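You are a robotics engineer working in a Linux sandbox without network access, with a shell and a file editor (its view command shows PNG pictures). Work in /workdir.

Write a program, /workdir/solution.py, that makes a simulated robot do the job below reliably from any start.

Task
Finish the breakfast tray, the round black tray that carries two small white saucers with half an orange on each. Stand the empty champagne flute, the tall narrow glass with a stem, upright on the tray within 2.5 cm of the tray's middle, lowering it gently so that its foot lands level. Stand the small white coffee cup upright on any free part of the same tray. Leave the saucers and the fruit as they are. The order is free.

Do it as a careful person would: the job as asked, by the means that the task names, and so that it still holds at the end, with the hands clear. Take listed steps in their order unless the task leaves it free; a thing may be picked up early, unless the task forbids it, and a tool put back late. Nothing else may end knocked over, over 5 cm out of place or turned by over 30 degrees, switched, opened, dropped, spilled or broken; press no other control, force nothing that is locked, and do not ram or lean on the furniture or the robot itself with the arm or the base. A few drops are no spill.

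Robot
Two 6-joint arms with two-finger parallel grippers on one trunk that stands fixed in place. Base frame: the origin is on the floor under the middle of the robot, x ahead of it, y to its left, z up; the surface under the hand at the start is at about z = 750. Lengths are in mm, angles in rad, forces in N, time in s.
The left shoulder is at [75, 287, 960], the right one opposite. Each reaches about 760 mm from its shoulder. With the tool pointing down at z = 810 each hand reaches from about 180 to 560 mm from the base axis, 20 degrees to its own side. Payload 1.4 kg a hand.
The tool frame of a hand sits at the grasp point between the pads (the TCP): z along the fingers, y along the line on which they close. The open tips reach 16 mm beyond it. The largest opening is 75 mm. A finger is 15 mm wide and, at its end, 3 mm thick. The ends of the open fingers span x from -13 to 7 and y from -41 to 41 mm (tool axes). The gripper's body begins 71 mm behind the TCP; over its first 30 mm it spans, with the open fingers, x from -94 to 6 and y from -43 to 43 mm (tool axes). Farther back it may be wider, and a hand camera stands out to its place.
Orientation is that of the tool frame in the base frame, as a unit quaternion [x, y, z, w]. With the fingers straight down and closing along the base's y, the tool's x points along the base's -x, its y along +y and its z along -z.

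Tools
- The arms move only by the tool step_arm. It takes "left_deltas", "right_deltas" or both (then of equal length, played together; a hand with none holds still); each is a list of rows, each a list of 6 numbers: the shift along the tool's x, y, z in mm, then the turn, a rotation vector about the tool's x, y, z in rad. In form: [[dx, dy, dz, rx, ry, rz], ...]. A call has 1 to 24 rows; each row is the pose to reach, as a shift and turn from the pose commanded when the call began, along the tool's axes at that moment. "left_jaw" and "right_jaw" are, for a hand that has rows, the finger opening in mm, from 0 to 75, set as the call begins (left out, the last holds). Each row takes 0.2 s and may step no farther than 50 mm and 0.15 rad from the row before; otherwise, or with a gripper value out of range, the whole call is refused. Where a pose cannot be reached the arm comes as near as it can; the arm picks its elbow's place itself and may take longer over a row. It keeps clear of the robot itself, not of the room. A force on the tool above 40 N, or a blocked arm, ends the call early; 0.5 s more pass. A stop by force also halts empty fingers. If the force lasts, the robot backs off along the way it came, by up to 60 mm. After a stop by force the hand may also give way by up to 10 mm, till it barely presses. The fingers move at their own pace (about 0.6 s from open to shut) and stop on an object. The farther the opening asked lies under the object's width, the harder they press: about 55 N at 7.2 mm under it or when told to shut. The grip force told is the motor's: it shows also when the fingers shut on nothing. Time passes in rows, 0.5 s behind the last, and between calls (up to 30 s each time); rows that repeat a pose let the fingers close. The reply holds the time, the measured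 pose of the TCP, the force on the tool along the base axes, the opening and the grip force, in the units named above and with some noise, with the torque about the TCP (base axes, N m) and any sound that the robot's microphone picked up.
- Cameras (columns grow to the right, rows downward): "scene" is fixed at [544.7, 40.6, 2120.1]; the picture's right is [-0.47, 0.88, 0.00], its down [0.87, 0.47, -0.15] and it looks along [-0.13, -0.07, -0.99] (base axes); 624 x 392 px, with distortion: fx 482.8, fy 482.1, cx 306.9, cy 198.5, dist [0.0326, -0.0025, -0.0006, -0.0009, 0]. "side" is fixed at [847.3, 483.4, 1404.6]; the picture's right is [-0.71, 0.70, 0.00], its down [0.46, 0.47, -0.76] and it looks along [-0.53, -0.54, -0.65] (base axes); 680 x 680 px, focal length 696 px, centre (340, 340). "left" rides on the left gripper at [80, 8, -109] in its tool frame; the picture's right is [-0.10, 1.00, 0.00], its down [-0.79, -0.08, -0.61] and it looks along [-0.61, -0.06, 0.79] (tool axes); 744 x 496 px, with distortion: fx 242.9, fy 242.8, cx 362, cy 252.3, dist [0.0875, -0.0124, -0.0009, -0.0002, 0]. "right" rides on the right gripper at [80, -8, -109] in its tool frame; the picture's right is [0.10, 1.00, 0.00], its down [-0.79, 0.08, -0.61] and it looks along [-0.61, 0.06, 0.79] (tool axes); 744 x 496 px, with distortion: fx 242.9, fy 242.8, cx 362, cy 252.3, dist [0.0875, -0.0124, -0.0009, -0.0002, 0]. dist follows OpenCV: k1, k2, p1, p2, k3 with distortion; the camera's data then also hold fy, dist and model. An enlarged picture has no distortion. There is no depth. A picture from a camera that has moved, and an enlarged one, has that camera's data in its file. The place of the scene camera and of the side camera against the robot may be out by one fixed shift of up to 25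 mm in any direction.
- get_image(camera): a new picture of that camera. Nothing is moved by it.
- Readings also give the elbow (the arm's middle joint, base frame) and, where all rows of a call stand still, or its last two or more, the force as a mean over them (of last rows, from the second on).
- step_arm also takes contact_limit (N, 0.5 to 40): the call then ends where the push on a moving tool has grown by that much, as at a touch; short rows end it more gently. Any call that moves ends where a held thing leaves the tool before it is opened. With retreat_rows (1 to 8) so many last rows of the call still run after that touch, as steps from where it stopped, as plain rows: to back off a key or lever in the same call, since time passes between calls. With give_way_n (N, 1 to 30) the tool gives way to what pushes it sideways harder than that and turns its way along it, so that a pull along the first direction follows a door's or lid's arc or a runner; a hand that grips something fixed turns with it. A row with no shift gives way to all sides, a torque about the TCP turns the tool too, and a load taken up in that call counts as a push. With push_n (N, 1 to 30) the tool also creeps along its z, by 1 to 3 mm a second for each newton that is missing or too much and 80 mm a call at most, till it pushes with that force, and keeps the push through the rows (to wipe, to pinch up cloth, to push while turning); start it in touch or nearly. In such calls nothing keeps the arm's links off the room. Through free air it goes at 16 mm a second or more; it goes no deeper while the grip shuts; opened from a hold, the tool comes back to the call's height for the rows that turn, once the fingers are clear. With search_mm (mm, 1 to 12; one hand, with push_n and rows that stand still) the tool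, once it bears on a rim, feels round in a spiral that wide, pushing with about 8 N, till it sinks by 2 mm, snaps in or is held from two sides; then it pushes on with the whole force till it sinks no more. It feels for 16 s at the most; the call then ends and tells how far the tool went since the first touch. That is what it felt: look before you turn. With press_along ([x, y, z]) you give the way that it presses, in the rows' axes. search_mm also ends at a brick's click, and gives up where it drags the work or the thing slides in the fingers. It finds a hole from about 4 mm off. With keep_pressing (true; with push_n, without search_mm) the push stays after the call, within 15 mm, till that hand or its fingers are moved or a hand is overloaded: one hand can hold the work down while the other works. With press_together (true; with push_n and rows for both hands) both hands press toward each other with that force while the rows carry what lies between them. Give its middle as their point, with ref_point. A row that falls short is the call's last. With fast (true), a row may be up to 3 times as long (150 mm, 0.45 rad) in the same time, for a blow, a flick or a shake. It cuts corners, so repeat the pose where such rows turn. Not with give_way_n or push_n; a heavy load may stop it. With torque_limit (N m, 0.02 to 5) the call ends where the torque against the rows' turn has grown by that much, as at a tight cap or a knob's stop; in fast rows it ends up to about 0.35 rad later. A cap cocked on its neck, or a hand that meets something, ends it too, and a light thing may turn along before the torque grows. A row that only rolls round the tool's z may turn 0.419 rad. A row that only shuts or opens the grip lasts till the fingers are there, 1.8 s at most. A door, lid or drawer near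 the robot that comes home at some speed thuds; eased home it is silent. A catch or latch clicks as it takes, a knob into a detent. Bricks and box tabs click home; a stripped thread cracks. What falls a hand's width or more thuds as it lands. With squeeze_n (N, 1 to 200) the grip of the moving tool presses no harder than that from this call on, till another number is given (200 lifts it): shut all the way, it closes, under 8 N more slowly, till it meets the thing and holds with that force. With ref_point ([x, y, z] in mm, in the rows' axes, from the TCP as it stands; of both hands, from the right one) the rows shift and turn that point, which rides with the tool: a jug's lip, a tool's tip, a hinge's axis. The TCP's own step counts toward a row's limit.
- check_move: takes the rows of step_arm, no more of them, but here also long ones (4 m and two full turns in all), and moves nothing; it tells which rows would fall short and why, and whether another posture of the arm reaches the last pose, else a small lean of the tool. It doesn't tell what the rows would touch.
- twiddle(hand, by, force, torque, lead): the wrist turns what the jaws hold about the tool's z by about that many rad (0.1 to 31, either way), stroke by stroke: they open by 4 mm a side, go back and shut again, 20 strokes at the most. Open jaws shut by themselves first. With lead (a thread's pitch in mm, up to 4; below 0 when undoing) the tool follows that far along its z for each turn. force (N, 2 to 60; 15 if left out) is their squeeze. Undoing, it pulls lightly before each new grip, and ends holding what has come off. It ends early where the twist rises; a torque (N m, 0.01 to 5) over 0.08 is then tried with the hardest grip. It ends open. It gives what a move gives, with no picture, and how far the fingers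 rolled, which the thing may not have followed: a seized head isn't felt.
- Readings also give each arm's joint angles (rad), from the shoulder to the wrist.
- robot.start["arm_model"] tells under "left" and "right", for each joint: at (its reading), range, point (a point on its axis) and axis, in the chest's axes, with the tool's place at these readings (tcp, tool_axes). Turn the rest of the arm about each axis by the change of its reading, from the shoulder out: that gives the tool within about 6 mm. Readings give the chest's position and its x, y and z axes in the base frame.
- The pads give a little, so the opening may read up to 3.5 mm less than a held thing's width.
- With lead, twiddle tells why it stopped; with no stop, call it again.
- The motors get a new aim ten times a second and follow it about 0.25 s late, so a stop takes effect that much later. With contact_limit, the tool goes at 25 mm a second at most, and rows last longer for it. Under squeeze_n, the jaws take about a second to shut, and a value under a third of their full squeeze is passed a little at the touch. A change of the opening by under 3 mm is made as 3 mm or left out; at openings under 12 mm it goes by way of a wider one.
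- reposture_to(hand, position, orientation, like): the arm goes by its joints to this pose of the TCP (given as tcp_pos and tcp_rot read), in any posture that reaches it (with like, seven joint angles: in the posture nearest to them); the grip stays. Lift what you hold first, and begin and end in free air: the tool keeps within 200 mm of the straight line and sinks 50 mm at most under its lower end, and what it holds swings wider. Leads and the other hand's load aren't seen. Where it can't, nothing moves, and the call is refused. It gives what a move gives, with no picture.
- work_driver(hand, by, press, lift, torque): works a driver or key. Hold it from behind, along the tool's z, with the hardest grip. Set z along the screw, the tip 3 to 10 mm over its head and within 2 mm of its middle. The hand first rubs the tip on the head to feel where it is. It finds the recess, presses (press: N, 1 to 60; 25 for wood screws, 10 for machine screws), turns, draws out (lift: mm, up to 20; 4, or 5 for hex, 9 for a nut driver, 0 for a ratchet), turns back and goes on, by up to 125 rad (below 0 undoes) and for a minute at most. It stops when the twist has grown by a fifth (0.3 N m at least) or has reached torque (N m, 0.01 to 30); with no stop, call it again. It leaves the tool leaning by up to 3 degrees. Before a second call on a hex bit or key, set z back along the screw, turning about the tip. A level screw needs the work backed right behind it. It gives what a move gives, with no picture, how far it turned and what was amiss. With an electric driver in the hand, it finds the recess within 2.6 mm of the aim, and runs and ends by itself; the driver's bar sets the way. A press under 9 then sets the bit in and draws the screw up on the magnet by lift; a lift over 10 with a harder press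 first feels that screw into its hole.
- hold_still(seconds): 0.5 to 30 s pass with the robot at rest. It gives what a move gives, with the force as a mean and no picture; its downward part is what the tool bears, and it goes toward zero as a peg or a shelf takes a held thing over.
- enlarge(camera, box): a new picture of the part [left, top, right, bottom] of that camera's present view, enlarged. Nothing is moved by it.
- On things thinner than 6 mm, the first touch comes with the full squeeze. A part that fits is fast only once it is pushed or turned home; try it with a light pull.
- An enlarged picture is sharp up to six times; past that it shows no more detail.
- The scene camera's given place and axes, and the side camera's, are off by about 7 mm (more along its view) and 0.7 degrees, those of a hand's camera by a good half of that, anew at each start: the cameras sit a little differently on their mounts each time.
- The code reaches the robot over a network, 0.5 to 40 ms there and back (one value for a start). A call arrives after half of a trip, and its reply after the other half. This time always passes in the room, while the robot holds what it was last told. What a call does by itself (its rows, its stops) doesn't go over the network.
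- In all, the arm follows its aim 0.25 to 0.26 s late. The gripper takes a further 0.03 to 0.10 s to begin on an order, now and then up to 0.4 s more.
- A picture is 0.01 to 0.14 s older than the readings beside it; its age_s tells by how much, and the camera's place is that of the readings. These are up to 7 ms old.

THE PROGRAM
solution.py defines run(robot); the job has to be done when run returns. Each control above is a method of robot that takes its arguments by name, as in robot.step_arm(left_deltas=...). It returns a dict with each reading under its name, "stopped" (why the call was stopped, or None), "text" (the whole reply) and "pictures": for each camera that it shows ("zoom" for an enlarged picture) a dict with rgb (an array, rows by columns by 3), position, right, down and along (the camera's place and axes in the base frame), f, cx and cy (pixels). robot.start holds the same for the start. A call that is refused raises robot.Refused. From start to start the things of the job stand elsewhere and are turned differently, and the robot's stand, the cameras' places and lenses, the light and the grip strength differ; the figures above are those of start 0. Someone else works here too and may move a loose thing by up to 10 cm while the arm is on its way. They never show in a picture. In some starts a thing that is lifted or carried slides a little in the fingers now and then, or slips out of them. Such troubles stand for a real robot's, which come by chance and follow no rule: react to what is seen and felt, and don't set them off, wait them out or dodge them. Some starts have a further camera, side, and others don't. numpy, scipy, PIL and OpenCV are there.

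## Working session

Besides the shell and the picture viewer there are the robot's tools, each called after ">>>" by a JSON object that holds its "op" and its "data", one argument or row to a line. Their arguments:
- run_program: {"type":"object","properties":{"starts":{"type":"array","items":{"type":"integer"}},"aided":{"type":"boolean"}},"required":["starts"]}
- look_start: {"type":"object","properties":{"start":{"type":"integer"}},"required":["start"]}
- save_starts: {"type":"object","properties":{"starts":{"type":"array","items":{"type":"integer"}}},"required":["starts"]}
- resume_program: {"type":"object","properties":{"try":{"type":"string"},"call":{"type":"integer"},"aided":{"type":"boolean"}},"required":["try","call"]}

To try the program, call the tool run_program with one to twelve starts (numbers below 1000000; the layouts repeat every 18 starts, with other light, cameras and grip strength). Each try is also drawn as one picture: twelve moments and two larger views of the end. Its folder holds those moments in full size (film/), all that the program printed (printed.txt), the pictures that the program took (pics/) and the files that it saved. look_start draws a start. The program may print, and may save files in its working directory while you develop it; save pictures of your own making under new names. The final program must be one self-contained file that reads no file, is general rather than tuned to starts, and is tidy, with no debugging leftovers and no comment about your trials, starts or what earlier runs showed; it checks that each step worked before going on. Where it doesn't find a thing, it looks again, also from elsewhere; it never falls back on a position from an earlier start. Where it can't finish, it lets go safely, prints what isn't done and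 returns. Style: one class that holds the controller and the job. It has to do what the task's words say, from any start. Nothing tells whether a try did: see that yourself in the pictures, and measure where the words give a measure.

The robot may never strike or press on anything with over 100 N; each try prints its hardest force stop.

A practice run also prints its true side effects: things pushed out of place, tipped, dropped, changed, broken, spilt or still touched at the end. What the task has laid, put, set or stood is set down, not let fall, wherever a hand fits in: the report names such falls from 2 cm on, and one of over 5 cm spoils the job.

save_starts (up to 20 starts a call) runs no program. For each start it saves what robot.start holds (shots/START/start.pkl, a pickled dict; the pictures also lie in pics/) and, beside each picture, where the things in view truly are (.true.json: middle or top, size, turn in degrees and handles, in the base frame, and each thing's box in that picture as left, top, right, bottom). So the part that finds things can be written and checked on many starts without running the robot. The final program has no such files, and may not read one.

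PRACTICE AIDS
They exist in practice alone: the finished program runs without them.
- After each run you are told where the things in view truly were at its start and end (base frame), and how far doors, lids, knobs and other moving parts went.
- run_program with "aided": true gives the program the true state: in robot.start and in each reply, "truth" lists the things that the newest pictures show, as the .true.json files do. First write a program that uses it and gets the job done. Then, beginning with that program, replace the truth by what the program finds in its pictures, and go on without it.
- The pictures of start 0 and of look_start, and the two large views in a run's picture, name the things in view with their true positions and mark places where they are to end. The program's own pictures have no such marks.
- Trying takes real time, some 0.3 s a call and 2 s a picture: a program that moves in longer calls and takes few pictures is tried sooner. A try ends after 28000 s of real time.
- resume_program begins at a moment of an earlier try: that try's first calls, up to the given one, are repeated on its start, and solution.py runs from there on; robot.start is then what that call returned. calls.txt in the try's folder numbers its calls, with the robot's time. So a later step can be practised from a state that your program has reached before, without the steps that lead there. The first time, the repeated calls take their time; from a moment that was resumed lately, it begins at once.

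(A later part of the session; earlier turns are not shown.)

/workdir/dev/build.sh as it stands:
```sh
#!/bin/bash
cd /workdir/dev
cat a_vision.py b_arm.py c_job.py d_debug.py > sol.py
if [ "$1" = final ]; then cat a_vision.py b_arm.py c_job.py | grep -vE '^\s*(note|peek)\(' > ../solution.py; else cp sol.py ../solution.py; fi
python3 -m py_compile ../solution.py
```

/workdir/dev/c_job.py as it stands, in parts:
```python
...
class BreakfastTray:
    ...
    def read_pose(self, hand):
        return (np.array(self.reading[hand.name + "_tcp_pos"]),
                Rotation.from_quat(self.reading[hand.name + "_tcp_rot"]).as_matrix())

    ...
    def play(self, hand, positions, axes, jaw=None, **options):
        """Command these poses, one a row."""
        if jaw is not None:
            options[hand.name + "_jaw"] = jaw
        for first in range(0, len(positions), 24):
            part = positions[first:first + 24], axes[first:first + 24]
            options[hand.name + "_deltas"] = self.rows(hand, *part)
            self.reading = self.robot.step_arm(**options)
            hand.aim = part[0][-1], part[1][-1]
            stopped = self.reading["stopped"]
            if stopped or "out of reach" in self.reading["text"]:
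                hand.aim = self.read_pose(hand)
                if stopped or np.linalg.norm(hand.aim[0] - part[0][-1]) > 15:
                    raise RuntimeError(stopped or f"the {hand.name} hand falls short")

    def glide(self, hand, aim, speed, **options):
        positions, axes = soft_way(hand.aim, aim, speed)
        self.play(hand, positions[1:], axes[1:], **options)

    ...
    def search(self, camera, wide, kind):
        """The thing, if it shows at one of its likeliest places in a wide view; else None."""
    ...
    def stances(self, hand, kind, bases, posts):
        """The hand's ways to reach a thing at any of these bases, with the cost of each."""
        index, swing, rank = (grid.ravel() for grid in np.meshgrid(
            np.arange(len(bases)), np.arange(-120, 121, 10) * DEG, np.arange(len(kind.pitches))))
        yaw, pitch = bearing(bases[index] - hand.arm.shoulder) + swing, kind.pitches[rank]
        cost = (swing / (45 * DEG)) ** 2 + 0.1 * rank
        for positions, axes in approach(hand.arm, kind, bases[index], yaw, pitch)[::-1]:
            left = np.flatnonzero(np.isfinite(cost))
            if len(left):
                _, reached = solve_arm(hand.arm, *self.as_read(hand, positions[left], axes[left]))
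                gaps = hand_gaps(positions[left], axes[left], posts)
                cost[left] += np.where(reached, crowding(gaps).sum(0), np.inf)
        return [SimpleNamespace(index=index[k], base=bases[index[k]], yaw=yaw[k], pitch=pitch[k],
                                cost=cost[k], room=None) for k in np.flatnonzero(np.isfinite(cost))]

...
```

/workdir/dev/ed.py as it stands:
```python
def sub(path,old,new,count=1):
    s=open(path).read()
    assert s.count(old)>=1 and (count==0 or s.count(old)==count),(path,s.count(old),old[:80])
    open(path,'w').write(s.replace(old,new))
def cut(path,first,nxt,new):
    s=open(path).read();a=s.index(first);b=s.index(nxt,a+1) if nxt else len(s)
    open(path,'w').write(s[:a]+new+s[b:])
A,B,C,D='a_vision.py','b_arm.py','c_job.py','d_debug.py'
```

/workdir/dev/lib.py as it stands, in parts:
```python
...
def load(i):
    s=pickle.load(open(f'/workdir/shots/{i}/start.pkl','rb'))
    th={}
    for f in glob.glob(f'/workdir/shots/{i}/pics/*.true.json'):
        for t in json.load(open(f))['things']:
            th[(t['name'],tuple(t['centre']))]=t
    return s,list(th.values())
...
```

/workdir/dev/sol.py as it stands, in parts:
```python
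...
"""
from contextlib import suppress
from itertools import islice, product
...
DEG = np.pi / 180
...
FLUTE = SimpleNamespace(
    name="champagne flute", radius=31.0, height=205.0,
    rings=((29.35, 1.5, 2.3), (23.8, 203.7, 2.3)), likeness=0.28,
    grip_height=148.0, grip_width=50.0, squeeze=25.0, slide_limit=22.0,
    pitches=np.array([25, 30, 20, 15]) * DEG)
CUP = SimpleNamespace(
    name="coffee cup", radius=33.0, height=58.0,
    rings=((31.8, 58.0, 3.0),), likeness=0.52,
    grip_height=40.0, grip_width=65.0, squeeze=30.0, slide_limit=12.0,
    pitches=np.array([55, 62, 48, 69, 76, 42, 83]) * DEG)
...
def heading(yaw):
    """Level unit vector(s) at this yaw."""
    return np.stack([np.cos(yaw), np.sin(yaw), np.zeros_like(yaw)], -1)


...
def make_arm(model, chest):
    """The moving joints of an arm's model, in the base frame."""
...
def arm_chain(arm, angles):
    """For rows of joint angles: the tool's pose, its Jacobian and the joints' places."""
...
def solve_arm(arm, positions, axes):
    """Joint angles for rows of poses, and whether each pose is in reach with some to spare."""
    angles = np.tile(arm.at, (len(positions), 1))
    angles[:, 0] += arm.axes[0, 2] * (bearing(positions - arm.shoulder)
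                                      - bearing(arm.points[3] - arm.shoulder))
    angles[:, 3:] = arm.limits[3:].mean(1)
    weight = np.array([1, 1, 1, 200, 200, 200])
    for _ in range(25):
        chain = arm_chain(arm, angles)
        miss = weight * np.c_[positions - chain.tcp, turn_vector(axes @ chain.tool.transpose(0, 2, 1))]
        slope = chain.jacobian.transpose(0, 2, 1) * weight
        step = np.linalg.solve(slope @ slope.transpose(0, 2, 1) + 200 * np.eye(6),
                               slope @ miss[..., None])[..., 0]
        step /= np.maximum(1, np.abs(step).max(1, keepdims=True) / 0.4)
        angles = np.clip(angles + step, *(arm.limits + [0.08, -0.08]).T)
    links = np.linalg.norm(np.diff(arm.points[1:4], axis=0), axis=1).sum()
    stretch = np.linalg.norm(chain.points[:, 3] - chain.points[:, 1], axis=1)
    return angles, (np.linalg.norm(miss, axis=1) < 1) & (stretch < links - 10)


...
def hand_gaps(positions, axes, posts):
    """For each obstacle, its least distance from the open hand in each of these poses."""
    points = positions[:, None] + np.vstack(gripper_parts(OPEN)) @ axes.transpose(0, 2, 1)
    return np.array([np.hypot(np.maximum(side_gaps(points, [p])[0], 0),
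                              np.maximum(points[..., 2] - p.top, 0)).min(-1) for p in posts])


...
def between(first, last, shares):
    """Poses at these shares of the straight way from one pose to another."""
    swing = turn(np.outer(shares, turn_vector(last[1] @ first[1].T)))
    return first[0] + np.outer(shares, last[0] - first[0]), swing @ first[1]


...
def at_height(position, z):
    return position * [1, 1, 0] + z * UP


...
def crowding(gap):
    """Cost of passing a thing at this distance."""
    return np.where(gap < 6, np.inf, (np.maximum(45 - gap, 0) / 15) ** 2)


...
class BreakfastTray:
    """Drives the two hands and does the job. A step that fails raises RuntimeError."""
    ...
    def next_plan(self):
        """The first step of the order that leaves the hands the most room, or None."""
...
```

```bash
cd /workdir/runs; grep -vE "learn|mount|miss|find|sight" 020_start102/log.txt | cut -c1-260
```

```text
  5   7.9 tray [587.2 154.1 750. ] -12.29 [[ 0.5 -105. 0. ] [ -0.6 104.9 0. ]]
 45  26.2 order champagne flute 14.59 22.37
 94  26.2 order coffee cup 6.85 25.15
 94  26.2 plan right champagne flute 25.00 28.27 40.75 13 z 39.50 25.00 [[21, -273], [-26, -244], [-74, -215], [-122, -186], [-169, -157], [-165, -153], [-83, -76], [0, 0]]
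110  50.8 unmoved tray [-0.4 -1. 0. ]
118  62.2 foot -16.00 -44.00
118  62.2 slip [ -9.1 4.2 -39.9] [1.5 1.9] 0.73
118  62.2 PRINT Setback: the champagne flute has slid in the fingers.
131  75.9 lower [ 3.3 2.6 3.4 3.9 2.4 1.9 -0.6 -1.8 -2. -1.9] 1.51 [-0.6, -0.2, 2.6]
138  90.2 tray [587.1 154.1 750. ] 0.12 [[ 0.5 -105. 0. ] [ -0.6 104.9 0. ]]
158  90.2 order champagne flute 14.34 22.11
202  90.2 order coffee cup 6.87 25.19
202  90.2 plan right champagne flute 25.00 38.53 40.75 13 z 39.50 25.00 [[13, -273], [-28, -246], [-70, -218], [-111, -191], [-137, -174], [-165, -155], [-194, -137], [-184, -130], [-92, -65], [0, 0]]
217 115.2 unmoved tray [-0.4 -0.9 0. ]
224 125.7 foot 1.00 -2.00
224 125.7 slip [ 3.9 3.1 -0.2] [0.5 0.3] 0.74
226 126.9 foot 2.00 -2.00
226 126.9 slip [ 4.4 2.1 -0.6] [0.7 0.6] 0.74
228 128.9 foot 0.00 -1.00
228 128.9 slip [4. 2.8 0.6] [0.2 0.9] 0.73
230 130.1 foot -0.00 -1.00
230 130.1 slip [2. 1.2 0.2] [0.5 0.1] 0.68
232 131.1 foot 0.00 0.00
232 131.1 slip [ 0.4 0. -1.8] [-0.4 0.3] 0.71
234 132.3 foot 0.00 0.00
234 132.3 slip [1.4 1.3 0.5] [ 0.3 -0. ] 0.74
236 133.6 foot 0.00 0.00
236 133.6 slip [ 1.1 0.3 -0.4] [0.1 0.2] 0.75
238 134.4 foot 0.00 0.00
238 134.4 slip [1.1 0.9 0.1] [0.2 0. ] 0.72
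240 136.6 foot -2.00 -4.00
240 136.6 slip [ 1.3 2.9 -1.5] [0.2 0.6] 0.68
242 138.8 foot -1.00 -6.00
242 138.8 slip [-0.6 4.6 -3.1] [-0.2 -0. ] 0.64
244 139.6 foot -1.00 -7.00
244 139.6 slip [-1.4 5. -2.5] [-0.1 -0.4] 0.69
247 141.2 foot -1.00 -6.00
247 141.2 slip [ 0.1 5.1 -1.9] [-0.1 0.1] 0.74
255 150.8 lower [10.8 6.9 6.2 3.1 1.2 0.2 -0. 0.1] 3.69 [-3.7, -3.4, 2.0]
262 167.1 tray [587.1 154.1 750. ] -0.11 [[ 0.4 -105. 0. ] [ -0.7 105.2 0. ]]
270 167.1 order coffee cup 7.30 7.30
270 167.1 plan right coffee cup 55.00 2.05 25.65 13 z 39.50 55.00 [[-117, -288], [-141, -236], [-165, -185], [-189, -133], [-184, -127], [-107, -26], [-100, -18]]
280 180.9 unmoved tray [-0.4 -0.9 0. ]
288 191.1 cupfits [(1.6, 0.76), (0.5, 0.65), (-18.2, 0.21), (-19.4, 0.19)] 
288 191.1 slip [-2.4 -0.4 1.6] [-1.1 -1.8] 0.76
290 193.1 cupfits [(1.4, 0.69), (0.6, 0.67), (-17.5, 0.18), (-20.1, 0.19)] 
290 193.1 slip [-4.2 0.2 1.4] [-1.4 -3.1] 0.69
292 194.6 cupfits [(1.1, 0.76), (1.1, 0.76), (-19.9, 0.17), (-21.0, 0.16)] 
292 194.6 slip [-4.5 0.3 1.1] [-1.4 -3.1] 0.76
294 196.1 cupfits [(1.4, 0.73), (0.3, 0.62), (-18.2, 0.2), (-18.2, 0.18)] 
294 196.1 slip [-4. -0.1 1.4] [-1. -2.9] 0.73
296 196.9 cupfits [(1.3, 0.72), (0.5, 0.66), (-20.3, 0.19), (-18.8, 0.16)] 
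296 196.9 slip [-4.2 0.1 1.3] [-1.1 -2.9] 0.72
298 199.4 cupfits [(1.0, 0.7), (1.0, 0.7), (-16.8, 0.2), (-22.0, 0.18)] 
298 199.4 slip [-4.8 -0.1 1. ] [-0.8 -3.2] 0.70
299 200.5 TEXT step_arm None ['right hand out of reach, approached as far as the arm can: row 2 (row 2: the arm is stretched; short by 4.0 mm and 0.0 rad)']
299 200.5 PRINT Setback: the right hand falls short.
312 215.0 lower [16.4 13.3 13.3 11.7 10.9 4.3 4. 1.3 1.2 1. 1.1] 25.28 [-1.4, -2.0, 2.2]
318 227.6 tray [587.1 154.1 750. ] 0.06 [[ 0.4 -105. 0. ] [ -0.7 105.2 0. ]]
320 227.6 PRINT Done: the champagne flute stands in its place on the tray.
320 227.6 PRINT Done: the coffee cup stands in its place on the tray.
320 227.6 cpu 28.65
```

View /workdir/runs/020_start102/film.png

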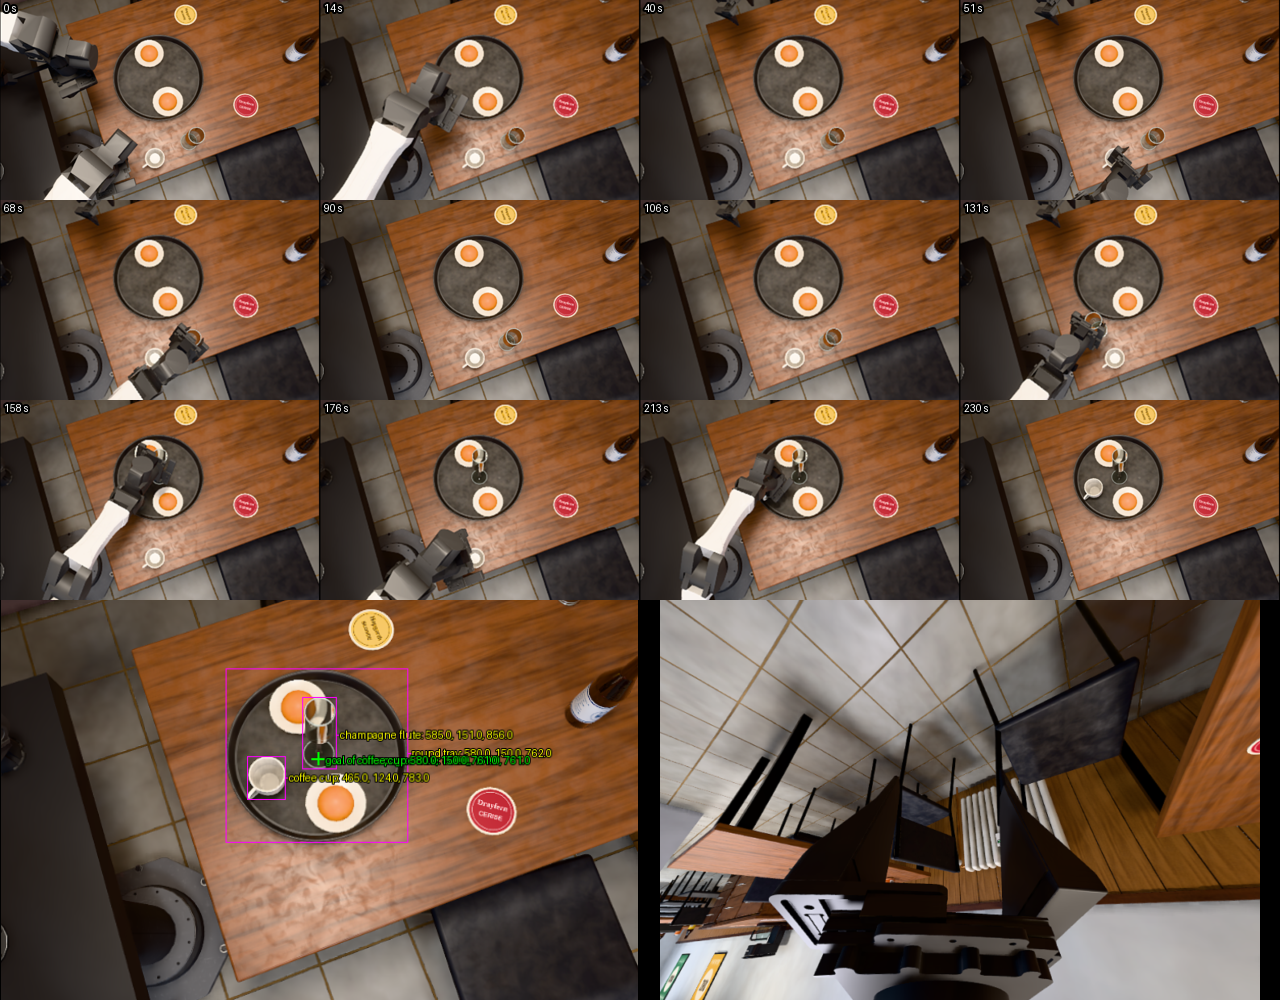

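```bash
cd /workdir/dev; cat > /tmp/q.py <<'EOF'
import pickle,glob,numpy as np
from scipy.spatial.transform import Rotation as R
np.set_printoptions(precision=1,suppress=True,linewidth=200)
s,rec=pickle.load(open('/workdir/runs/020_start102/rec.pkl','rb'))
for i in range(296,313):
    n,k,o=rec[i]
    if n=='step_arm':
        M=R.from_quat(o['right_tcp_rot']).as_matrix()
        print(i+1,len(k['right_deltas']),M@np.array(k['right_deltas'][-1][:3]),o['right_tcp_pos'])
print(rec[298][2]['text'])
EOF
python3 /tmp/q.py; grep -l "out of reach" ../runs/*/log.txt; grep -h "out of reach" ../runs/*/log.txt | cut -c1-250; grep -n "out of reach" -B1 -A3 ../runs/020_start102/calls.txt | cut -c1-200
```

```text
297 9 [ 58.5 112.3  -0.2] [477.5, 123.5, 826.0]
299 2 [10.1  9.9  2.6] [480.2, 126.1, 811.1]
300 1 [-0.8 -0.9  0.2] [484.7, 131.6, 823.0]
301 2 [-4.4 -5.3 -9.6] [478.7, 124.6, 809.9]
302 4 [ 0.2  0.2 -7.7] [480.3, 125.5, 809.7]
303 3 [ 0.1  0.1 -2.5] [479.8, 125.2, 806.5]
304 3 [ 0.1  0.1 -2.5] [480.2, 125.6, 806.6]
305 3 [ 0.1  0.1 -2.5] [480.8, 126.3, 805.0]
306 3 [ 0.1  0.1 -2.5] [482.0, 126.5, 804.2]
307 3 [ 0.1  0.1 -2.5] [480.5, 125.9, 797.6]
308 3 [ 0.1  0.1 -2.5] [481.2, 125.6, 797.3]
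309 3 [ 0.1  0.1 -2.5] [481.3, 125.5, 794.6]
310 3 [ 0.1  0.1 -2.5] [481.4, 125.5, 794.5]
311 3 [ 0.1  0.1 -2.5] [481.9, 126.6, 794.3]
312 3 [ 0.1  0.1 -2.5] [482.1, 126.8, 794.4]
313 8 [0. 0. 0.] [481.9, 126.8, 794.7]
time_s: 200.5
left_tcp_pos: [306.0, 512.1, 1014.8]
left_tcp_rot: [-0.296, 0.944, 0.054, 0.134]
left_wrist_force: [-1.0, -1.3, -0.2]
left_ft_torque: [0.01, -0.04, -0.05]
left_width: 75.0
left_finger_force: 0.0
left_joint angles: [-0.702, 0.106, 0.0, 1.566, 1.18, 1.566, -0.094]
left_elbow: [96.8, 331.1, 1223.1]
right_tcp_pos: [480.2, 126.1, 811.1]
right_tcp_rot: [-0.215, 0.945, 0.048, 0.24]
right_wrist_force: [3.8, 4.1, -1.8]
right_ft_torque: [-0.07, 0.06, -0.03]
right_width: 62.7
right_finger_force: 25.9
right_joint angles: [0.82, 1.368, 0.0, 0.316, 0.997, 1.758, 0.328]
right_elbow: [250.2, -96.0, 1013.0]
right hand out of reach, approached as far as the arm can: row 2 (row 2: the arm is stretched; short by 4.0 mm and 0.0 rad)
right joints allow a turn about the tool's z of: [0.175, 0.0]
chest position: [0.1, -0.0, 960.0]
chest axes: [[1.0, 0.0, 0.0], [0.0, 1.0, 0.0], [0.0, 0.0, 1.0]]
../runs/008_start4/log.txt
../runs/008_start6/log.txt
../runs/012_start26/log.txt
../runs/019_start66/log.txt
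../runs/020_start102/log.txt
 21  27.7 TEXT step_arm None ["right hand out of reach, approached as far as the arm can: row 5 (row 5: the arm would meet the robot's body; short by 4.0 mm and 0.0 rad)"]
 21  27.7 PRINT Setback: the right hand stopped: out of reach.
105 113.1 TEXT step_arm None ["right hand out of reach, approached as far as the arm can: row 1 (row 1: the arm would meet the robot's body; short by 3.0 mm and 0.017 rad)"]
105 113.1 PRINT Setback: the right hand stopped: out of reach.
106 113.8 TEXT step_arm None ["right hand out of reach, approached as far as the arm can: row 1 (row 1: the arm would meet the robot's body; short by 4.0 mm and 0.017 rad)"]
106 113.8 Traceback (most recent call last): File "solution.py", line 1028, in run self.bring(self.next_plan()) ~~~~~~~~~~^^^^^^^^^^^^^^^^^^ File "solution.py", line 993, in bring self.pick_up(plan) ~~~~~~~~~~~~^^^^^^ File "solution.py", line 891, in
 43  30.6 TEXT step_arm None ["right hand out of reach, approached as far as the arm can: row 2 (row 2: the arm would meet the robot's body; short by 8.0 mm and 0.0 rad)"]
 43  30.6 PRINT Setback: the right hand stopped: out of reach.
131 101.5 TEXT step_arm None ["right hand out of reach, approached as far as the arm can: row 8 (row 8: the arm can't take that pose from this posture; short by 20.0 mm and 0.0 rad)"]
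331 213.9 TEXT step_arm None ['right hand out of reach, approached as far as the arm can: row 23 (row 23: joint 4 at its end (1 is at the shoulder); short by 5.0 mm and 0.017 rad)']
424 297.4 TEXT step_arm None ['right hand out of reach, approached as far as the arm can: row 23 (row 23: joint 4 at its end (1 is at the shoulder); short by 5.0 mm and 0.017 rad)']
465 327.2 TEXT step_arm None ['right hand out of reach, approached as far as the arm can: row 23 (row 23: joint 4 at its end (1 is at the shoulder); short by 5.0 mm and 0.017 rad)']
299 200.5 TEXT step_arm None ['right hand out of reach, approached as far as the arm can: row 2 (row 2: the arm is stretched; short by 4.0 mm and 0.0 rad)']
```

```bash
cd /workdir/runs; grep -vE "learn|mount|miss|find|sight|cupfits|foot|order" 020_start101/log.txt | cut -c1-220
```

```text
  6   8.5 tray [581.9 72.8 750. ] 4.04 [[ 1.2 -105.3 0. ] [ -0.8 105.1 0. ]]
 40  27.1 plan right coffee cup 55.00 66.91 31.60 13 z 39.50 55.00 [[-224, -222], [-198, -186], [-171, -150], [-97, -50], [-83, -31], [-102, 0]]
 50  44.1 unmoved tray [ 0.2 -0.4 0. ]
 57  53.0 slip [ 1.2 0.3 -0.5] [0.4 0.3] 0.78
 58  55.8 TEXT step_arm stopped in row 4 (right hand): the held thing left the tool; the commanded pose is now the measured one ['stopped in row 4 (right hand): the held thing left the tool; the commanded pose is now the
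 58  55.8 PRINT Setback: stopped in row 4 (right hand): the held thing left the tool; the commanded pose is now the measured one.
 64  66.7 tray [581.9 72.7 750. ] 0.29 [[ 0.9 -105.1 0. ] [ -0.7 105.2 0. ]]
 90  66.7 plan right coffee cup 55.00 50.71 31.59 13 z 39.50 55.00 [[-189, -175], [-171, -149], [-99, -46], [-86, -28], [-102, 0]]
100  85.0 unmoved tray [ 0.1 -0.2 0. ]
107  93.8 slip [ 0.8 0.2 -19.7] [ 0.4 -1.3] 0.70
107  93.8 PRINT Setback: the coffee cup has slid in the fingers.
119 107.3 lower [18.3 16.2 13.6 12.6 9.3 5.8 4.1 1.3 1.2 0.8 0.6] 6.70 [-1.0, -1.0, 4.1]
125 118.4 tray [581.9 72.7 750. ] -0.03 [[ 0.9 -105.1 0. ] [ -0.7 105.1 0. ]]
151 118.4 plan right coffee cup 55.00 41.14 31.59 13 z 39.50 55.00 [[-183, -168], [-169, -147], [-103, -44], [-103, -42], [-102, 0]]
162 137.1 unmoved tray [ 0.2 -0.3 0. ]
171 147.8 slip [-0.5 -0.1 1.1] [-0.5 0.4] 0.74
173 149.4 slip [-1.6 -0.2 1.3] [-0.6 -0.7] 0.71
175 151.6 slip [-0.7 -0.5 0.9] [-0.4 -0.2] 0.65
177 152.5 slip [-1. -0.3 1.1] [-0.2 -0.5] 0.66
179 153.7 slip [-1.2 -0.3 1.1] [-0.3 -0.4] 0.67
182 155.5 slip [-1.1 -0.6 1.1] [-0.2 -0.5] 0.66
189 164.5 lower [10.8 6.1 5.5 3.2 1.4 1.4 1.2] 8.23 [-1.8, -0.6, 3.0]
195 176.4 tray [581.9 72.8 750. ] 0.01 [[ 0.9 -105.1 0. ] [ -0.8 105.1 0. ]]
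203 176.4 plan right champagne flute 25.00 9.91 35.53 13 z 39.50 25.00 [[105, -263], [103, -232], [101, -200], [98, -128], [94, -56], [92, -12], [46, -6], [0, 0]]
221 194.4 unmoved tray [ 0.1 -0.4 0. ]
228 204.9 slip [ -8.5 4.8 -45.7] [0.4 1.6] 0.72
228 204.9 PRINT Setback: the champagne flute has slid in the fingers.
234 210.9 lower [ 0.3 -0.3 -1. -1.4] -14.47 [3.5, 0.1, 0.8]
241 225.2 tray [581.9 72.7 750. ] 0.12 [[ 0.9 -105.2 0. ] [ -0.7 105.1 0. ]]
249 225.2 plan right champagne flute 25.00 10.09 35.53 13 z 39.50 25.00 [[94, -263], [93, -233], [92, -202], [90, -124], [88, -46], [87, 8], [43, 4], [0, 0]]
264 241.8 unmoved tray [ 0.2 -0.3 0. ]
272 253.3 slip [ -8.8 4.6 -40.9] [0.7 1.7] 0.71
272 253.3 PRINT Setback: the champagne flute has slid in the fingers.
288 270.2 lower [4.5 4.1 3.8 3.8 3.3 3.5 3.5 3.4 3.4 3.3 2.8 2.8 2.5] 10.74 [-1.2, -0.3, 3.2]
295 285.0 tray [581.9 72.7 750. ] 0.09 [[ 0.9 -105.2 0. ] [ -0.7 105.1 0. ]]
303 285.0 plan right champagne flute 25.00 10.46 35.53 13 z 39.50 25.00 [[85, -261], [89, -204], [94, -126], [100, -48], [102, -10], [51, -5], [0, 0]]
319 302.1 unmoved tray [ 0.3 -0.5 0. ]
327 312.9 slip [ 1.1 2.7 -3.1] [0.3 0. ] 0.72
329 313.7 slip [ 0.8 4. -3.7] [0.5 0.1] 0.71
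331 315.1 slip [ 1.8 2.1 -2.3] [0.4 0.3] 0.71
333 317.0 slip [ 1.2 3.6 -1.7] [0.4 0. ] 0.71
335 318.6 slip [ 1.9 3.6 -2.1] [0.3 0.5] 0.70
337 319.8 slip [ 1.5 3.6 -1.9] [0.3 0.4] 0.74
339 321.7 slip [ 0.4 2.9 -2.5] [0.5 0.2] 0.78
341 323.1 slip [ 0.9 2. -3.2] [0.3 0.2] 0.69
343 323.9 slip [-0. 1.2 -3.3] [ 0.4 -0.3] 0.69
347 326.6 slip [ 1. 2.6 -1.6] [ 0.2 -0. ] 0.78
355 336.0 lower [13. 11.5 5.6 4.6 0.7 0.4 0.4 0.4] 0.48 [0.1, -1.4, 1.4]
362 351.5 tray [581.9 72.8 750. ] -0.23 [[ 1. -105.1 0. ] [ -0.7 105.2 0. ]]
364 351.5 PRINT Done: the champagne flute stands in its place on the tray.
364 351.5 PRINT Done: the coffee cup stands in its place on the tray.
364 351.5 cpu 39.63
```

```bash
cd /workdir; cat > solution.py <<'EOF'
import numpy as np
def run(robot):
    def go(rows):
        o=robot.step_arm(right_deltas=rows)
        print(o['right_tcp_pos'],[l[:200] for l in o['text'].split('\n') if 'reach' in l or 'stopped' in l])
    go([[-20*k,0,0,0,0,0] for k in range(1,6)])
    go([[20*k,0,0,0,0,0] for k in range(1,6)])
    go([[-20*k,0,0,0,0,0] for k in range(1,16)])
    go([[0,0,0,0,0,0]]*2)
    go([[20*k,0,0,0,0,0] for k in range(1,4)])
    go([[20*k,0,0,0,0,0] for k in range(1,4)])
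EOF
```

```text
(no output)
```

>>> {"op": "run_program", "data": {
  "starts": [0],
  "aided": true
}}

```text
start 0: the program ran to its end; ended at 8 s after 6 calls; force stops 0; side effects: none; picture: runs/021_start0/film.png
truly, at the start (base frame, mm): champagne flute middle [421.0, -202.0, 852.0], turned -179.0 degrees; round tray middle [480.0, 50.0, 762.0], turned 180.0 degrees; coffee cup middle [282.0, -207.0, 779.0], turned -138.0 degrees; orange half middle [480.0, 155.0, 774.0], turned 180.0 degrees; saucer middle [480.0, 155.0, 756.0], turned 180.0 degrees; orange half middle [480.0, -55.0, 774.0], turned 180.0 degrees; saucer middle [480.0, -55.0, 756.0], turned 180.0 degrees
truly, at the end (base frame, mm): champagne flute middle [421.0, -202.0, 852.0], turned -179.0 degrees; round tray middle [480.0, 50.0, 762.0], turned 180.0 degrees; coffee cup middle [282.0, -207.0, 779.0], turned -138.0 degrees; orange half middle [480.0, 155.0, 774.0], turned 180.0 degrees; saucer middle [480.0, 155.0, 756.0], turned 180.0 degrees; orange half middle [480.0, -55.0, 774.0], turned 180.0 degrees; saucer middle [480.0, -55.0, 756.0], turned 180.0 degrees
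[435.7, -255.6, 987.3] []
[339.8, -256.7, 987.0] []
[432.0, -253.9, 988.8] ['right hand out of reach, approached as far as the arm can: row 5 (row 5: joint 4 at its end (1 is at the shoulder); short by 6.0 mm and 0.0 rad)']
[432.1, -253.9, 988.8] []
[373.4, -256.4, 985.6] []
[314.1, -256.1, 985.9] []
```

```bash
cd /workdir/dev; ./build.sh; cat t8.py; cat > /tmp/q.py <<'EOF'
import pickle,glob,numpy as np
from sol import *
for d in sorted(glob.glob('/workdir/runs/020_*')+glob.glob('/workdir/runs/01[34]_*')):
    s,rec=pickle.load(open(d+'/rec.pkl','rb'))
    out=[]
    for h in('right','left'):
        arm=make_arm(s['arm_model'][h],s['chest position'])
        links = np.linalg.norm(np.diff(arm.points[1:4], axis=0), axis=1).sum()
        for nm,lo,hi in(('flute',42,55),('cup',56,68)):
            A=np.array([np.array(o[h+'_joint angles'])[arm.moving] for n,k,o in rec if n=='step_arm' and lo<o[h+'_width']<hi])
            if len(A):
                ch=arm_chain(arm,A);st=links-np.linalg.norm(ch.points[:,3]-ch.points[:,1],axis=1)
                out.append((h[0],nm,round(st.min()),round(float(np.minimum(A-arm.limits[:,0],arm.limits[:,1]-A).min()),2)))
    print(d[-12:],out)
print(arm.limits,links)
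EOF
python3 - < /tmp/q.py
```

```text
from sol import *
import sol,time
from lib import load
for i in (0,1,2,9,11,12,14):
    s,th=load(i);T={t['name']:t for t in th};t0=time.time()
    j=BreakfastTray(SimpleNamespace(start=s,check_move=lambda **k:{'text':'ok'},Refused=KeyError))
    c=at_height(np.array(T['round tray']['centre']),750);j.tray=SimpleNamespace(centre=c,saucers=c+np.array([[0,105,0],[0,-105,0]]))
    for k in(FLUTE,CUP):
        t=T[k.name];j.things[k.name]=SimpleNamespace(kind=k,base=at_height(np.array(t['centre'])-(k is CUP)*12.5*heading(t['yaw']*DEG),750),yaw=t['yaw']*DEG)
    sol._LOG.clear();o=[i]
    for _ in range(2):
        p=j.next_plan();r=p.route;j.things[p.kind.name]=p.result;j.flute_lowered=True
        gap=min(hand_gaps(*between(a,b,np.linspace(0,1,12)),p.posts).min() for a,b in zip(r,r[1:]))
        o+=['\n  ',p.hand.name,p.kind.name[-5:],round(p.pick.pitch/DEG),[round((x.yaw-bearing(x.base-p.hand.arm.shoulder))/DEG) for x in(p.pick,p.place)],'gap',round(gap),'z',p.stops[0,2]-750,(p.stops-c)[:,:2].round().astype(int).tolist()]
    print(*o,[l.split()[-1] for l in sol._LOG[:2]],round(time.time()-t0))
/013_start35 [('r', 'flute', 66, 0.72), ('r', 'cup', 67, 0.43)]
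/013_start38 [('r', 'flute', 35, 0.95), ('r', 'cup', 93, 0.53)]
/013_start41 [('r', 'flute', 27, 0.86), ('r', 'cup', 85, 0.95)]
/013_start45 [('r', 'flute', 106, 0.35), ('r', 'cup', 75, 0.65)]
/013_start47 [('r', 'flute', 25, 0.83), ('r', 'cup', 77, 0.6)]
/013_start48 [('r', 'flute', 29, 0.76), ('r', 'cup', 28, 0.87)]
/014_start39 [('r', 'flute', 147, 0.35), ('l', 'cup', 112, 0.79)]
/014_start40 [('r', 'flute', 88, 0.3), ('r', 'cup', 119, 0.66)]
/014_start42 [('r', 'flute', 131, 0.44), ('r', 'cup', 87, 0.39)]
/014_start43 [('r', 'flute', 22, 0.76), ('r', 'cup', 85, 0.67)]
/014_start44 [('r', 'flute', 7, 0.54), ('r', 'cup', 83, 0.89)]
/014_start46 [('r', 'flute', 26, 0.85), ('r', 'cup', 95, 0.46)]
/014_start49 [('r', 'flute', 47, 1.05), ('r', 'cup', 83, 0.61)]
/014_start50 [('r', 'flute', 78, 0.72), ('r', 'cup', 68, 0.68)]
/014_start51 [('r', 'flute', 97, 0.67), ('r', 'cup', 111, 0.31)]
/014_start52 [('r', 'flute', 139, 0.63), ('r', 'cup', 90, 0.27)]
/014_start53 [('r', 'flute', 77, 0.76), ('r', 'cup', 72, 0.43)]
/014_start54 [('r', 'flute', 163, 0.4), ('r', 'cup', 141, 0.31)]
020_start100 [('r', 'flute', 28, 0.86), ('r', 'cup', 88, 0.56)]
020_start101 [('r', 'flute', 17, 0.72), ('r', 'cup', 80, 0.61)]
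020_start102 [('r', 'flute', 25, 0.76), ('r', 'cup', 0, 0.28)]
020_start103 [('r', 'flute', 45, 1.05), ('r', 'cup', 124, 0.8)]
020_start104 [('r', 'flute', 83, 0.75), ('r', 'cup', 71, 0.71)]
020_start105 [('r', 'flute', 99, 0.66), ('r', 'cup', 118, 0.58)]
020_start106 [('r', 'flute', 39, 0.62), ('r', 'cup', 118, 0.55)]
020_start107 [('r', 'flute', 77, 0.75), ('r', 'cup', 67, 0.44)]
020_start108 [('r', 'flute', 165, 0.39), ('r', 'cup', 134, 0.34)]
020_start109 [('r', 'flute', 107, 0.54), ('r', 'cup', 95, 0.47)]
020_start110 [('r', 'flute', 34, 0.94), ('r', 'cup', 90, 0.5)]
020_start111 [('r', 'flute', 145, 0.36), ('r', 'cup', 19, 0.35)]
[[-2.6  3. ]
 [-1.5  2.1]
 [ 0.   3.1]
 [-1.5  1.5]
 [ 0.   3.1]
 [-2.1  2.1]] 516.2387156301488
```

```bash
cd /workdir/dev; sed -i 's/for i in (0,1,2,9,11,12,14)/for i in range(18)/' t8.py; python3 t8.py | cut -c1-46 | paste - - - > /tmp/before.txt; cat > /tmp/e.py <<'EOF'
from ed import *
sub(B,'''    """Joint angles for rows of poses, and whether each pose is in reach with some to spare."""''','''    """Joint angles for rows of poses, and the reach that each leaves to spare (0: out of reach)."""''')
sub(B,'''    return angles, (np.linalg.norm(miss, axis=1) < 1) & (stretch < links - 10)''','''    return angles, (np.linalg.norm(miss, axis=1) < 1) * (links - 4 - stretch)''')
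sub(B,'''    """Cost of passing a thing at this distance."""''','''    """Cost of having only this much room."""''')
sub(C,'''                _, reached = solve_arm(''','''                _, spare = solve_arm(''')
sub(C,'''np.where(reached, crowding(gaps).sum(0), np.inf)''','''crowding(spare) + crowding(gaps).sum(0)''')
cut(C,'''            stopped = self.reading["stopped"]''','''    def glide(''','''            if self.reading["stopped"]:
                hand.aim = self.read_pose(hand)
                raise RuntimeError(self.reading["stopped"])
            if short := re.search(r"\\(row (\\d+):.*short by ([\\d.]+) mm", self.reading["text"]):
                row, shortfall = int(short[1]) - 1, float(short[2])
                asked, reached = (part[0][row], part[1][row]), self.read_pose(hand)
                share = min(1, shortfall / (np.linalg.norm(asked[0] - reached[0]) + 1))
                hand.aim = tuple(each[0] for each in between(asked, reached, [share]))
                if np.linalg.norm(hand.aim[0] - part[0][-1]) > 10:
                    raise RuntimeError(f"the {hand.name} hand falls short")

''')
sub(A,'from contextlib import suppress','import re\nfrom contextlib import suppress')
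EOF
python3 - < /tmp/e.py; ./build.sh; python3 t8.py | cut -c1-46 | paste - - - > /tmp/after.txt; diff /tmp/before.txt /tmp/after.txt | grep '^[<>]' | sort -k2,2n -s
```

```text
< 2 	   right flute 25 [0, 0] gap 41 z 39.5 [[59, -	   right e cup 55 [-30, -40] gap 40 z 39.5 [[-
> 2 	   right flute 25 [0, 0] gap 41 z 39.5 [[59, -	   right e cup 55 [-30, -30] gap 39 z 39.5 [[-
< 3 	   right flute 25 [0, 0] gap 42 z 39.5 [[-31, 	   right e cup 55 [-60, -50] gap 39 z 39.5 [[-
> 3 	   right flute 25 [0, 0] gap 42 z 39.5 [[-31, 	   left e cup 48 [40, 0] gap 11 z 39.5 [[-234,
< 7 	   right flute 25 [0, 0] gap 42 z 39.5 [[-5, -	   right e cup 55 [-30, -40] gap 34 z 39.5 [[-
> 7 	   right flute 25 [0, 0] gap 42 z 39.5 [[-5, -	   right e cup 55 [-30, -30] gap 39 z 39.5 [[-
< 9 	   right flute 25 [-20, 0] gap 77 z 50.0 [[-13	   right e cup 55 [-20, -40] gap 39 z 39.5 [[-
> 9 	   right flute 25 [-20, 0] gap 77 z 50.0 [[-13	   right e cup 55 [-20, -30] gap 39 z 39.5 [[-
< 12 	   right e cup 55 [-20, -10] gap 30 z 39.5 [[-	   right flute 25 [0, 0] gap 52 z 39.5 [[20, -
> 12 	   right e cup 48 [-20, -10] gap 29 z 39.5 [[-	   right flute 25 [0, 0] gap 52 z 39.5 [[20, -
```

```bash
cd /workdir/dev; sed -i 's/crowding(spare) + crowding(gaps).sum(0)/0.3 * crowding(spare) + crowding(gaps).sum(0)/' c_job.py; ./build.sh; python3 t8.py | cut -c1-46 | paste - - - > /tmp/after.txt; diff /tmp/before.txt /tmp/after.txt | grep '^[<>]' | sort -k2,2n -s; python3 - <<'EOF'
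import re
for t in ["right hand out of reach, approached as far as the arm can: row 23 (row 23: joint 4 at its end (1 is at the shoulder); short by 5.0 mm and 0.017 rad)"]:
    m=re.search(r"\(row (\d+):.*short by ([\d.]+) mm",t);print(m[1],m[2])
EOF
grep -n "re.search" -B8 -A8 c_job.py
```

```text
< 2 	   right flute 25 [0, 0] gap 41 z 39.5 [[59, -	   right e cup 55 [-30, -40] gap 40 z 39.5 [[-
> 2 	   right flute 25 [0, 0] gap 41 z 39.5 [[59, -	   right e cup 55 [-30, -30] gap 39 z 39.5 [[-
< 3 	   right flute 25 [0, 0] gap 42 z 39.5 [[-31, 	   right e cup 55 [-60, -50] gap 39 z 39.5 [[-
> 3 	   right flute 25 [0, 0] gap 42 z 39.5 [[-31, 	   left e cup 48 [40, 0] gap 11 z 39.5 [[-234,
< 7 	   right flute 25 [0, 0] gap 42 z 39.5 [[-5, -	   right e cup 55 [-30, -40] gap 34 z 39.5 [[-
> 7 	   right flute 25 [0, 0] gap 42 z 39.5 [[-5, -	   right e cup 55 [-30, -30] gap 39 z 39.5 [[-
< 9 	   right flute 25 [-20, 0] gap 77 z 50.0 [[-13	   right e cup 55 [-20, -40] gap 39 z 39.5 [[-
> 9 	   right flute 25 [-20, 0] gap 77 z 50.0 [[-13	   right e cup 55 [-20, -30] gap 39 z 39.5 [[-
< 12 	   right e cup 55 [-20, -10] gap 30 z 39.5 [[-	   right flute 25 [0, 0] gap 52 z 39.5 [[20, -
> 12 	   right e cup 48 [-20, -10] gap 29 z 39.5 [[-	   right flute 25 [0, 0] gap 52 z 39.5 [[20, -
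23 5.0
64-        for first in range(0, len(positions), 24):
65-            part = positions[first:first + 24], axes[first:first + 24]
66-            options[hand.name + "_deltas"] = self.rows(hand, *part)
67-            self.reading = self.robot.step_arm(**options)
68-            hand.aim = part[0][-1], part[1][-1]
69-            if self.reading["stopped"]:
70-                hand.aim = self.read_pose(hand)
71-                raise RuntimeError(self.reading["stopped"])
72:            if short := re.search(r"\(row (\d+):.*short by ([\d.]+) mm", self.reading["text"]):
73-                row, shortfall = int(short[1]) - 1, float(short[2])
74-                asked, reached = (part[0][row], part[1][row]), self.read_pose(hand)
75-                share = min(1, shortfall / (np.linalg.norm(asked[0] - reached[0]) + 1))
76-                hand.aim = tuple(each[0] for each in between(asked, reached, [share]))
77-                if np.linalg.norm(hand.aim[0] - part[0][-1]) > 10:
78-                    raise RuntimeError(f"the {hand.name} hand falls short")
79-
80-    def glide(self, hand, aim, speed, **options):
```

```bash
cd /workdir/dev; cat /tmp/after.txt | cut -c1-120; cat > /tmp/q.py <<'EOF'
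from sol import *
import sol,time
from lib import load
for i in (3,):
    s,th=load(i);T={t['name']:t for t in th};t0=time.time()
    j=BreakfastTray(SimpleNamespace(start=s,check_move=lambda **k:{'text':'ok'},Refused=KeyError))
    c=at_height(np.array(T['round tray']['centre']),750);j.tray=SimpleNamespace(centre=c,saucers=c+np.array([[0,105,0],[0,-105,0]]))
    for k in(FLUTE,CUP):
        t=T[k.name];j.things[k.name]=SimpleNamespace(kind=k,base=at_height(np.array(t['centre'])-(k is CUP)*12.5*heading(t['yaw']*DEG),750),yaw=t['yaw']*DEG)
    for _ in range(2):
        p=j.next_plan();r=p.route;j.things[p.kind.name]=p.result;j.flute_lowered=True
        print(p.hand.name,p.kind.name,p.cost,p.pick.yaw/DEG,p.place.yaw/DEG)
        for a,b in zip(r,r[1:]): print(a[0]-c,hand_gaps(*between(a,b,np.linspace(0,1,12)),p.posts).min(1))
EOF
python3 - < /tmp/q.py; grep plan ../runs/014_start39/log.txt ../runs/020_start111/log.txt
```

```text
0 	   right flute 25 [10, 0] gap 41 z 39.5 [[-59,	   right e cup 48 [0, -20] gap 30 z 39.5 [[-18
1 	   right flute 25 [10, 0] gap 46 z 39.5 [[-36,	   right e cup 48 [40, -20] gap 20 z 39.5 [[-1
2 	   right flute 25 [0, 0] gap 41 z 39.5 [[59, -	   right e cup 55 [-30, -30] gap 39 z 39.5 [[-
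3 	   right flute 25 [0, 0] gap 42 z 39.5 [[-31, 	   left e cup 48 [40, 0] gap 11 z 39.5 [[-234,
4 	   right flute 25 [-20, 0] gap 74 z 39.5 [[-91	   right e cup 48 [30, -20] gap 30 z 39.5 [[-2
5 	   right e cup 55 [0, -10] gap 30 z 39.5 [[-10	   right flute 25 [0, 0] gap 52 z 39.5 [[49, -
6 	   right flute 25 [0, 0] gap 41 z 39.5 [[-76, 	   right e cup 48 [-10, -10] gap 30 z 39.5 [[-
7 	   right flute 25 [0, 0] gap 42 z 39.5 [[-5, -	   right e cup 55 [-30, -30] gap 39 z 39.5 [[-
8 	   right flute 25 [10, 0] gap 41 z 39.5 [[37, 	   right e cup 55 [-30, -30] gap 40 z 39.5 [[-
9 	   right flute 25 [-20, 0] gap 77 z 50.0 [[-13	   right e cup 55 [-20, -30] gap 39 z 39.5 [[-
10 	   right e cup 55 [20, -10] gap 30 z 39.5 [[-1	   right flute 25 [0, 0] gap 52 z 39.5 [[63, -
11 	   right e cup 55 [40, -10] gap 32 z 39.5 [[-2	   right flute 25 [0, 0] gap 46 z 39.5 [[103, 
12 	   right e cup 48 [-20, -10] gap 29 z 39.5 [[-	   right flute 25 [0, 0] gap 52 z 39.5 [[20, -
13 	   right e cup 55 [-30, -10] gap 30 z 39.5 [[-	   right flute 25 [0, 0] gap 52 z 39.5 [[72, -
14 	   right flute 25 [-30, 0] gap 45 z 39.5 [[-88	   right e cup 55 [-40, -30] gap 40 z 39.5 [[-
15 	   right e cup 55 [20, -20] gap 32 z 39.5 [[-1	   right flute 25 [0, 0] gap 56 z 39.5 [[17, -
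16 	   right flute 25 [10, 0] gap 46 z 39.5 [[-24,	   right e cup 55 [-10, -20] gap 32 z 39.5 [[-
17 	   right e cup 55 [-30, -10] gap 29 z 39.5 [[-	   right flute 25 [0, 0] gap 51 z 39.5 [[37, -
right champagne flute 13.379189352467655 19.366076997562995 43.57488676293282
[-115.9 -292.8  270. ] [151.5 338.9 351.3 177.5 178.6  44.2  92.3  61.1]
[-115.9 -292.8  148. ] [122.1 295.1 305.9 136.2 126.7  42.2  91.4  47.9]
[ -31. -263.  148.] [122.1 295.1 305.9 136.2 126.7  58.8 101.6  57.2]
[ -31.  -263.   187.5] [154.4 292.7 298.3 169.7 154.5  80.5 130.5  87.5]
[ -72.1 -230.1  187.5] [153.3 279.4 284.1 169.9 154.8  80.4 130.4  87.4]
[-113.2 -197.2  187.5] [153.4 274.4 278.6 176.3 164.1  80.4 130.4  89.5]
[-154.4 -164.4  187.5] [154.7 274.3 278.6 187.2 178.6  80.4 130.4 109.1]
[-195.5 -131.5  187.5] [156.8 268.7 272.5 191.5 184.1  88.7 135.6 138.4]
[-185.7 -124.9  187.5] [132.1 194.8 188.2 160.7 136.7  87.8 135.  134.3]
[-92.9 -62.5 187.5] [115.9 161.2 138.6 125.9 105.9 111.7 155.4 147.7]
[  0.    0.  187.5] [ 85.9 125.8 104.6  90.9  74.1 167.5 191.4 193.7]
[  0.   0. 152.] [ 85.9 125.8 104.6  90.9  74.1 157.  190.2 182.3]
[-29.5 -28.1 197. ] [125.4 177.3 160.6 143.4 129.9 157.  194.3 182.3]
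left coffee cup 10.740234323578717 -28.18087665325429 -32.17662706260561
[-275.7 -241.7  270. ] [159.8 348.9 364.5 218.9 233.  266.4 300.1]
[-275.7 -241.7   92. ] [134.2 324.6 340.1 182.1 200.4 252.7 276.8]
[-234.4 -263.8   40. ] [134.2 324.6 340.1 182.1 200.4 252.7 276.8]
[-234.4 -263.8   79.5] [102.  295.3 306.9 154.2 167.3 209.9 242.7]
[-211.3 -227.1   79.5] [ 65.3 254.3 265.7 121.4 131.9 167.3 201.6]
[-188.1 -190.4   79.5] [ 41.5 212.9 225.5  94.7 101.1 125.1 161.5]
[-165.  -153.6   79.5] [ 40.4  97.5 108.3  70.9  70.   17.6  67.1]
[-99.2 -49.3  79.5] [42.6 80.5 88.4 71.7 71.3 10.9 59.5]
[-88.2 -31.9  79.5] [51.8 68.1 72.4 71.7 71.3 10.9 59.5]
[-102.     0.    79.5] [30.3 49.  66.2 72.  89.6 41.4 47.3]
[-102.    0.   44.] [30.3 49.  66.2 72.  89.6 41.4 47.3]
[-127.5   16.    89. ] [ 51.4  82.5  85.7 119.7 127.   70.5  99.1]
../runs/014_start39/log.txt:117  27.0 plan right coffee cup 76.00 -43.43 40.52 13 z 39.50 [[-233, -267], [-218, -219], [-202, -170], [-187, -122], [-107, -26], [-100, -18]]
../runs/014_start39/log.txt:180  52.5 plan right champagne flute 25.00 29.96 44.00 13 z 39.50 [[-30, -263], [-71, -230], [-113, -197], [-154, -164], [-195, -132], [-185, -125], [-93, -63], [0, 0]]
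../runs/014_start39/log.txt:254 129.5 plan left coffee cup 55.00 -51.61 10.78 13 z 39.50 [[-174, -258], [-157, -216], [-141, -174], [-97, -60], [-97, -52], [-99, -17], [-100, 18]]
../runs/020_start111/log.txt:126  26.5 plan right champagne flute 25.00 18.34 43.19 13 z 39.50 25.00 [[-33, -262], [-74, -230], [-115, -197], [-155, -164], [-196, -131], [-187, -125], [-93, -62], [0, 0]]
../runs/020_start111/log.txt:278 100.9 plan right coffee cup 83.00 -24.64 131.24 13 z 39.50 83.00 [[-235, -262], [-226, -205], [-217, -148], [-209, -91], [-206, -89], [-110, -7], [-102, 0]]
```

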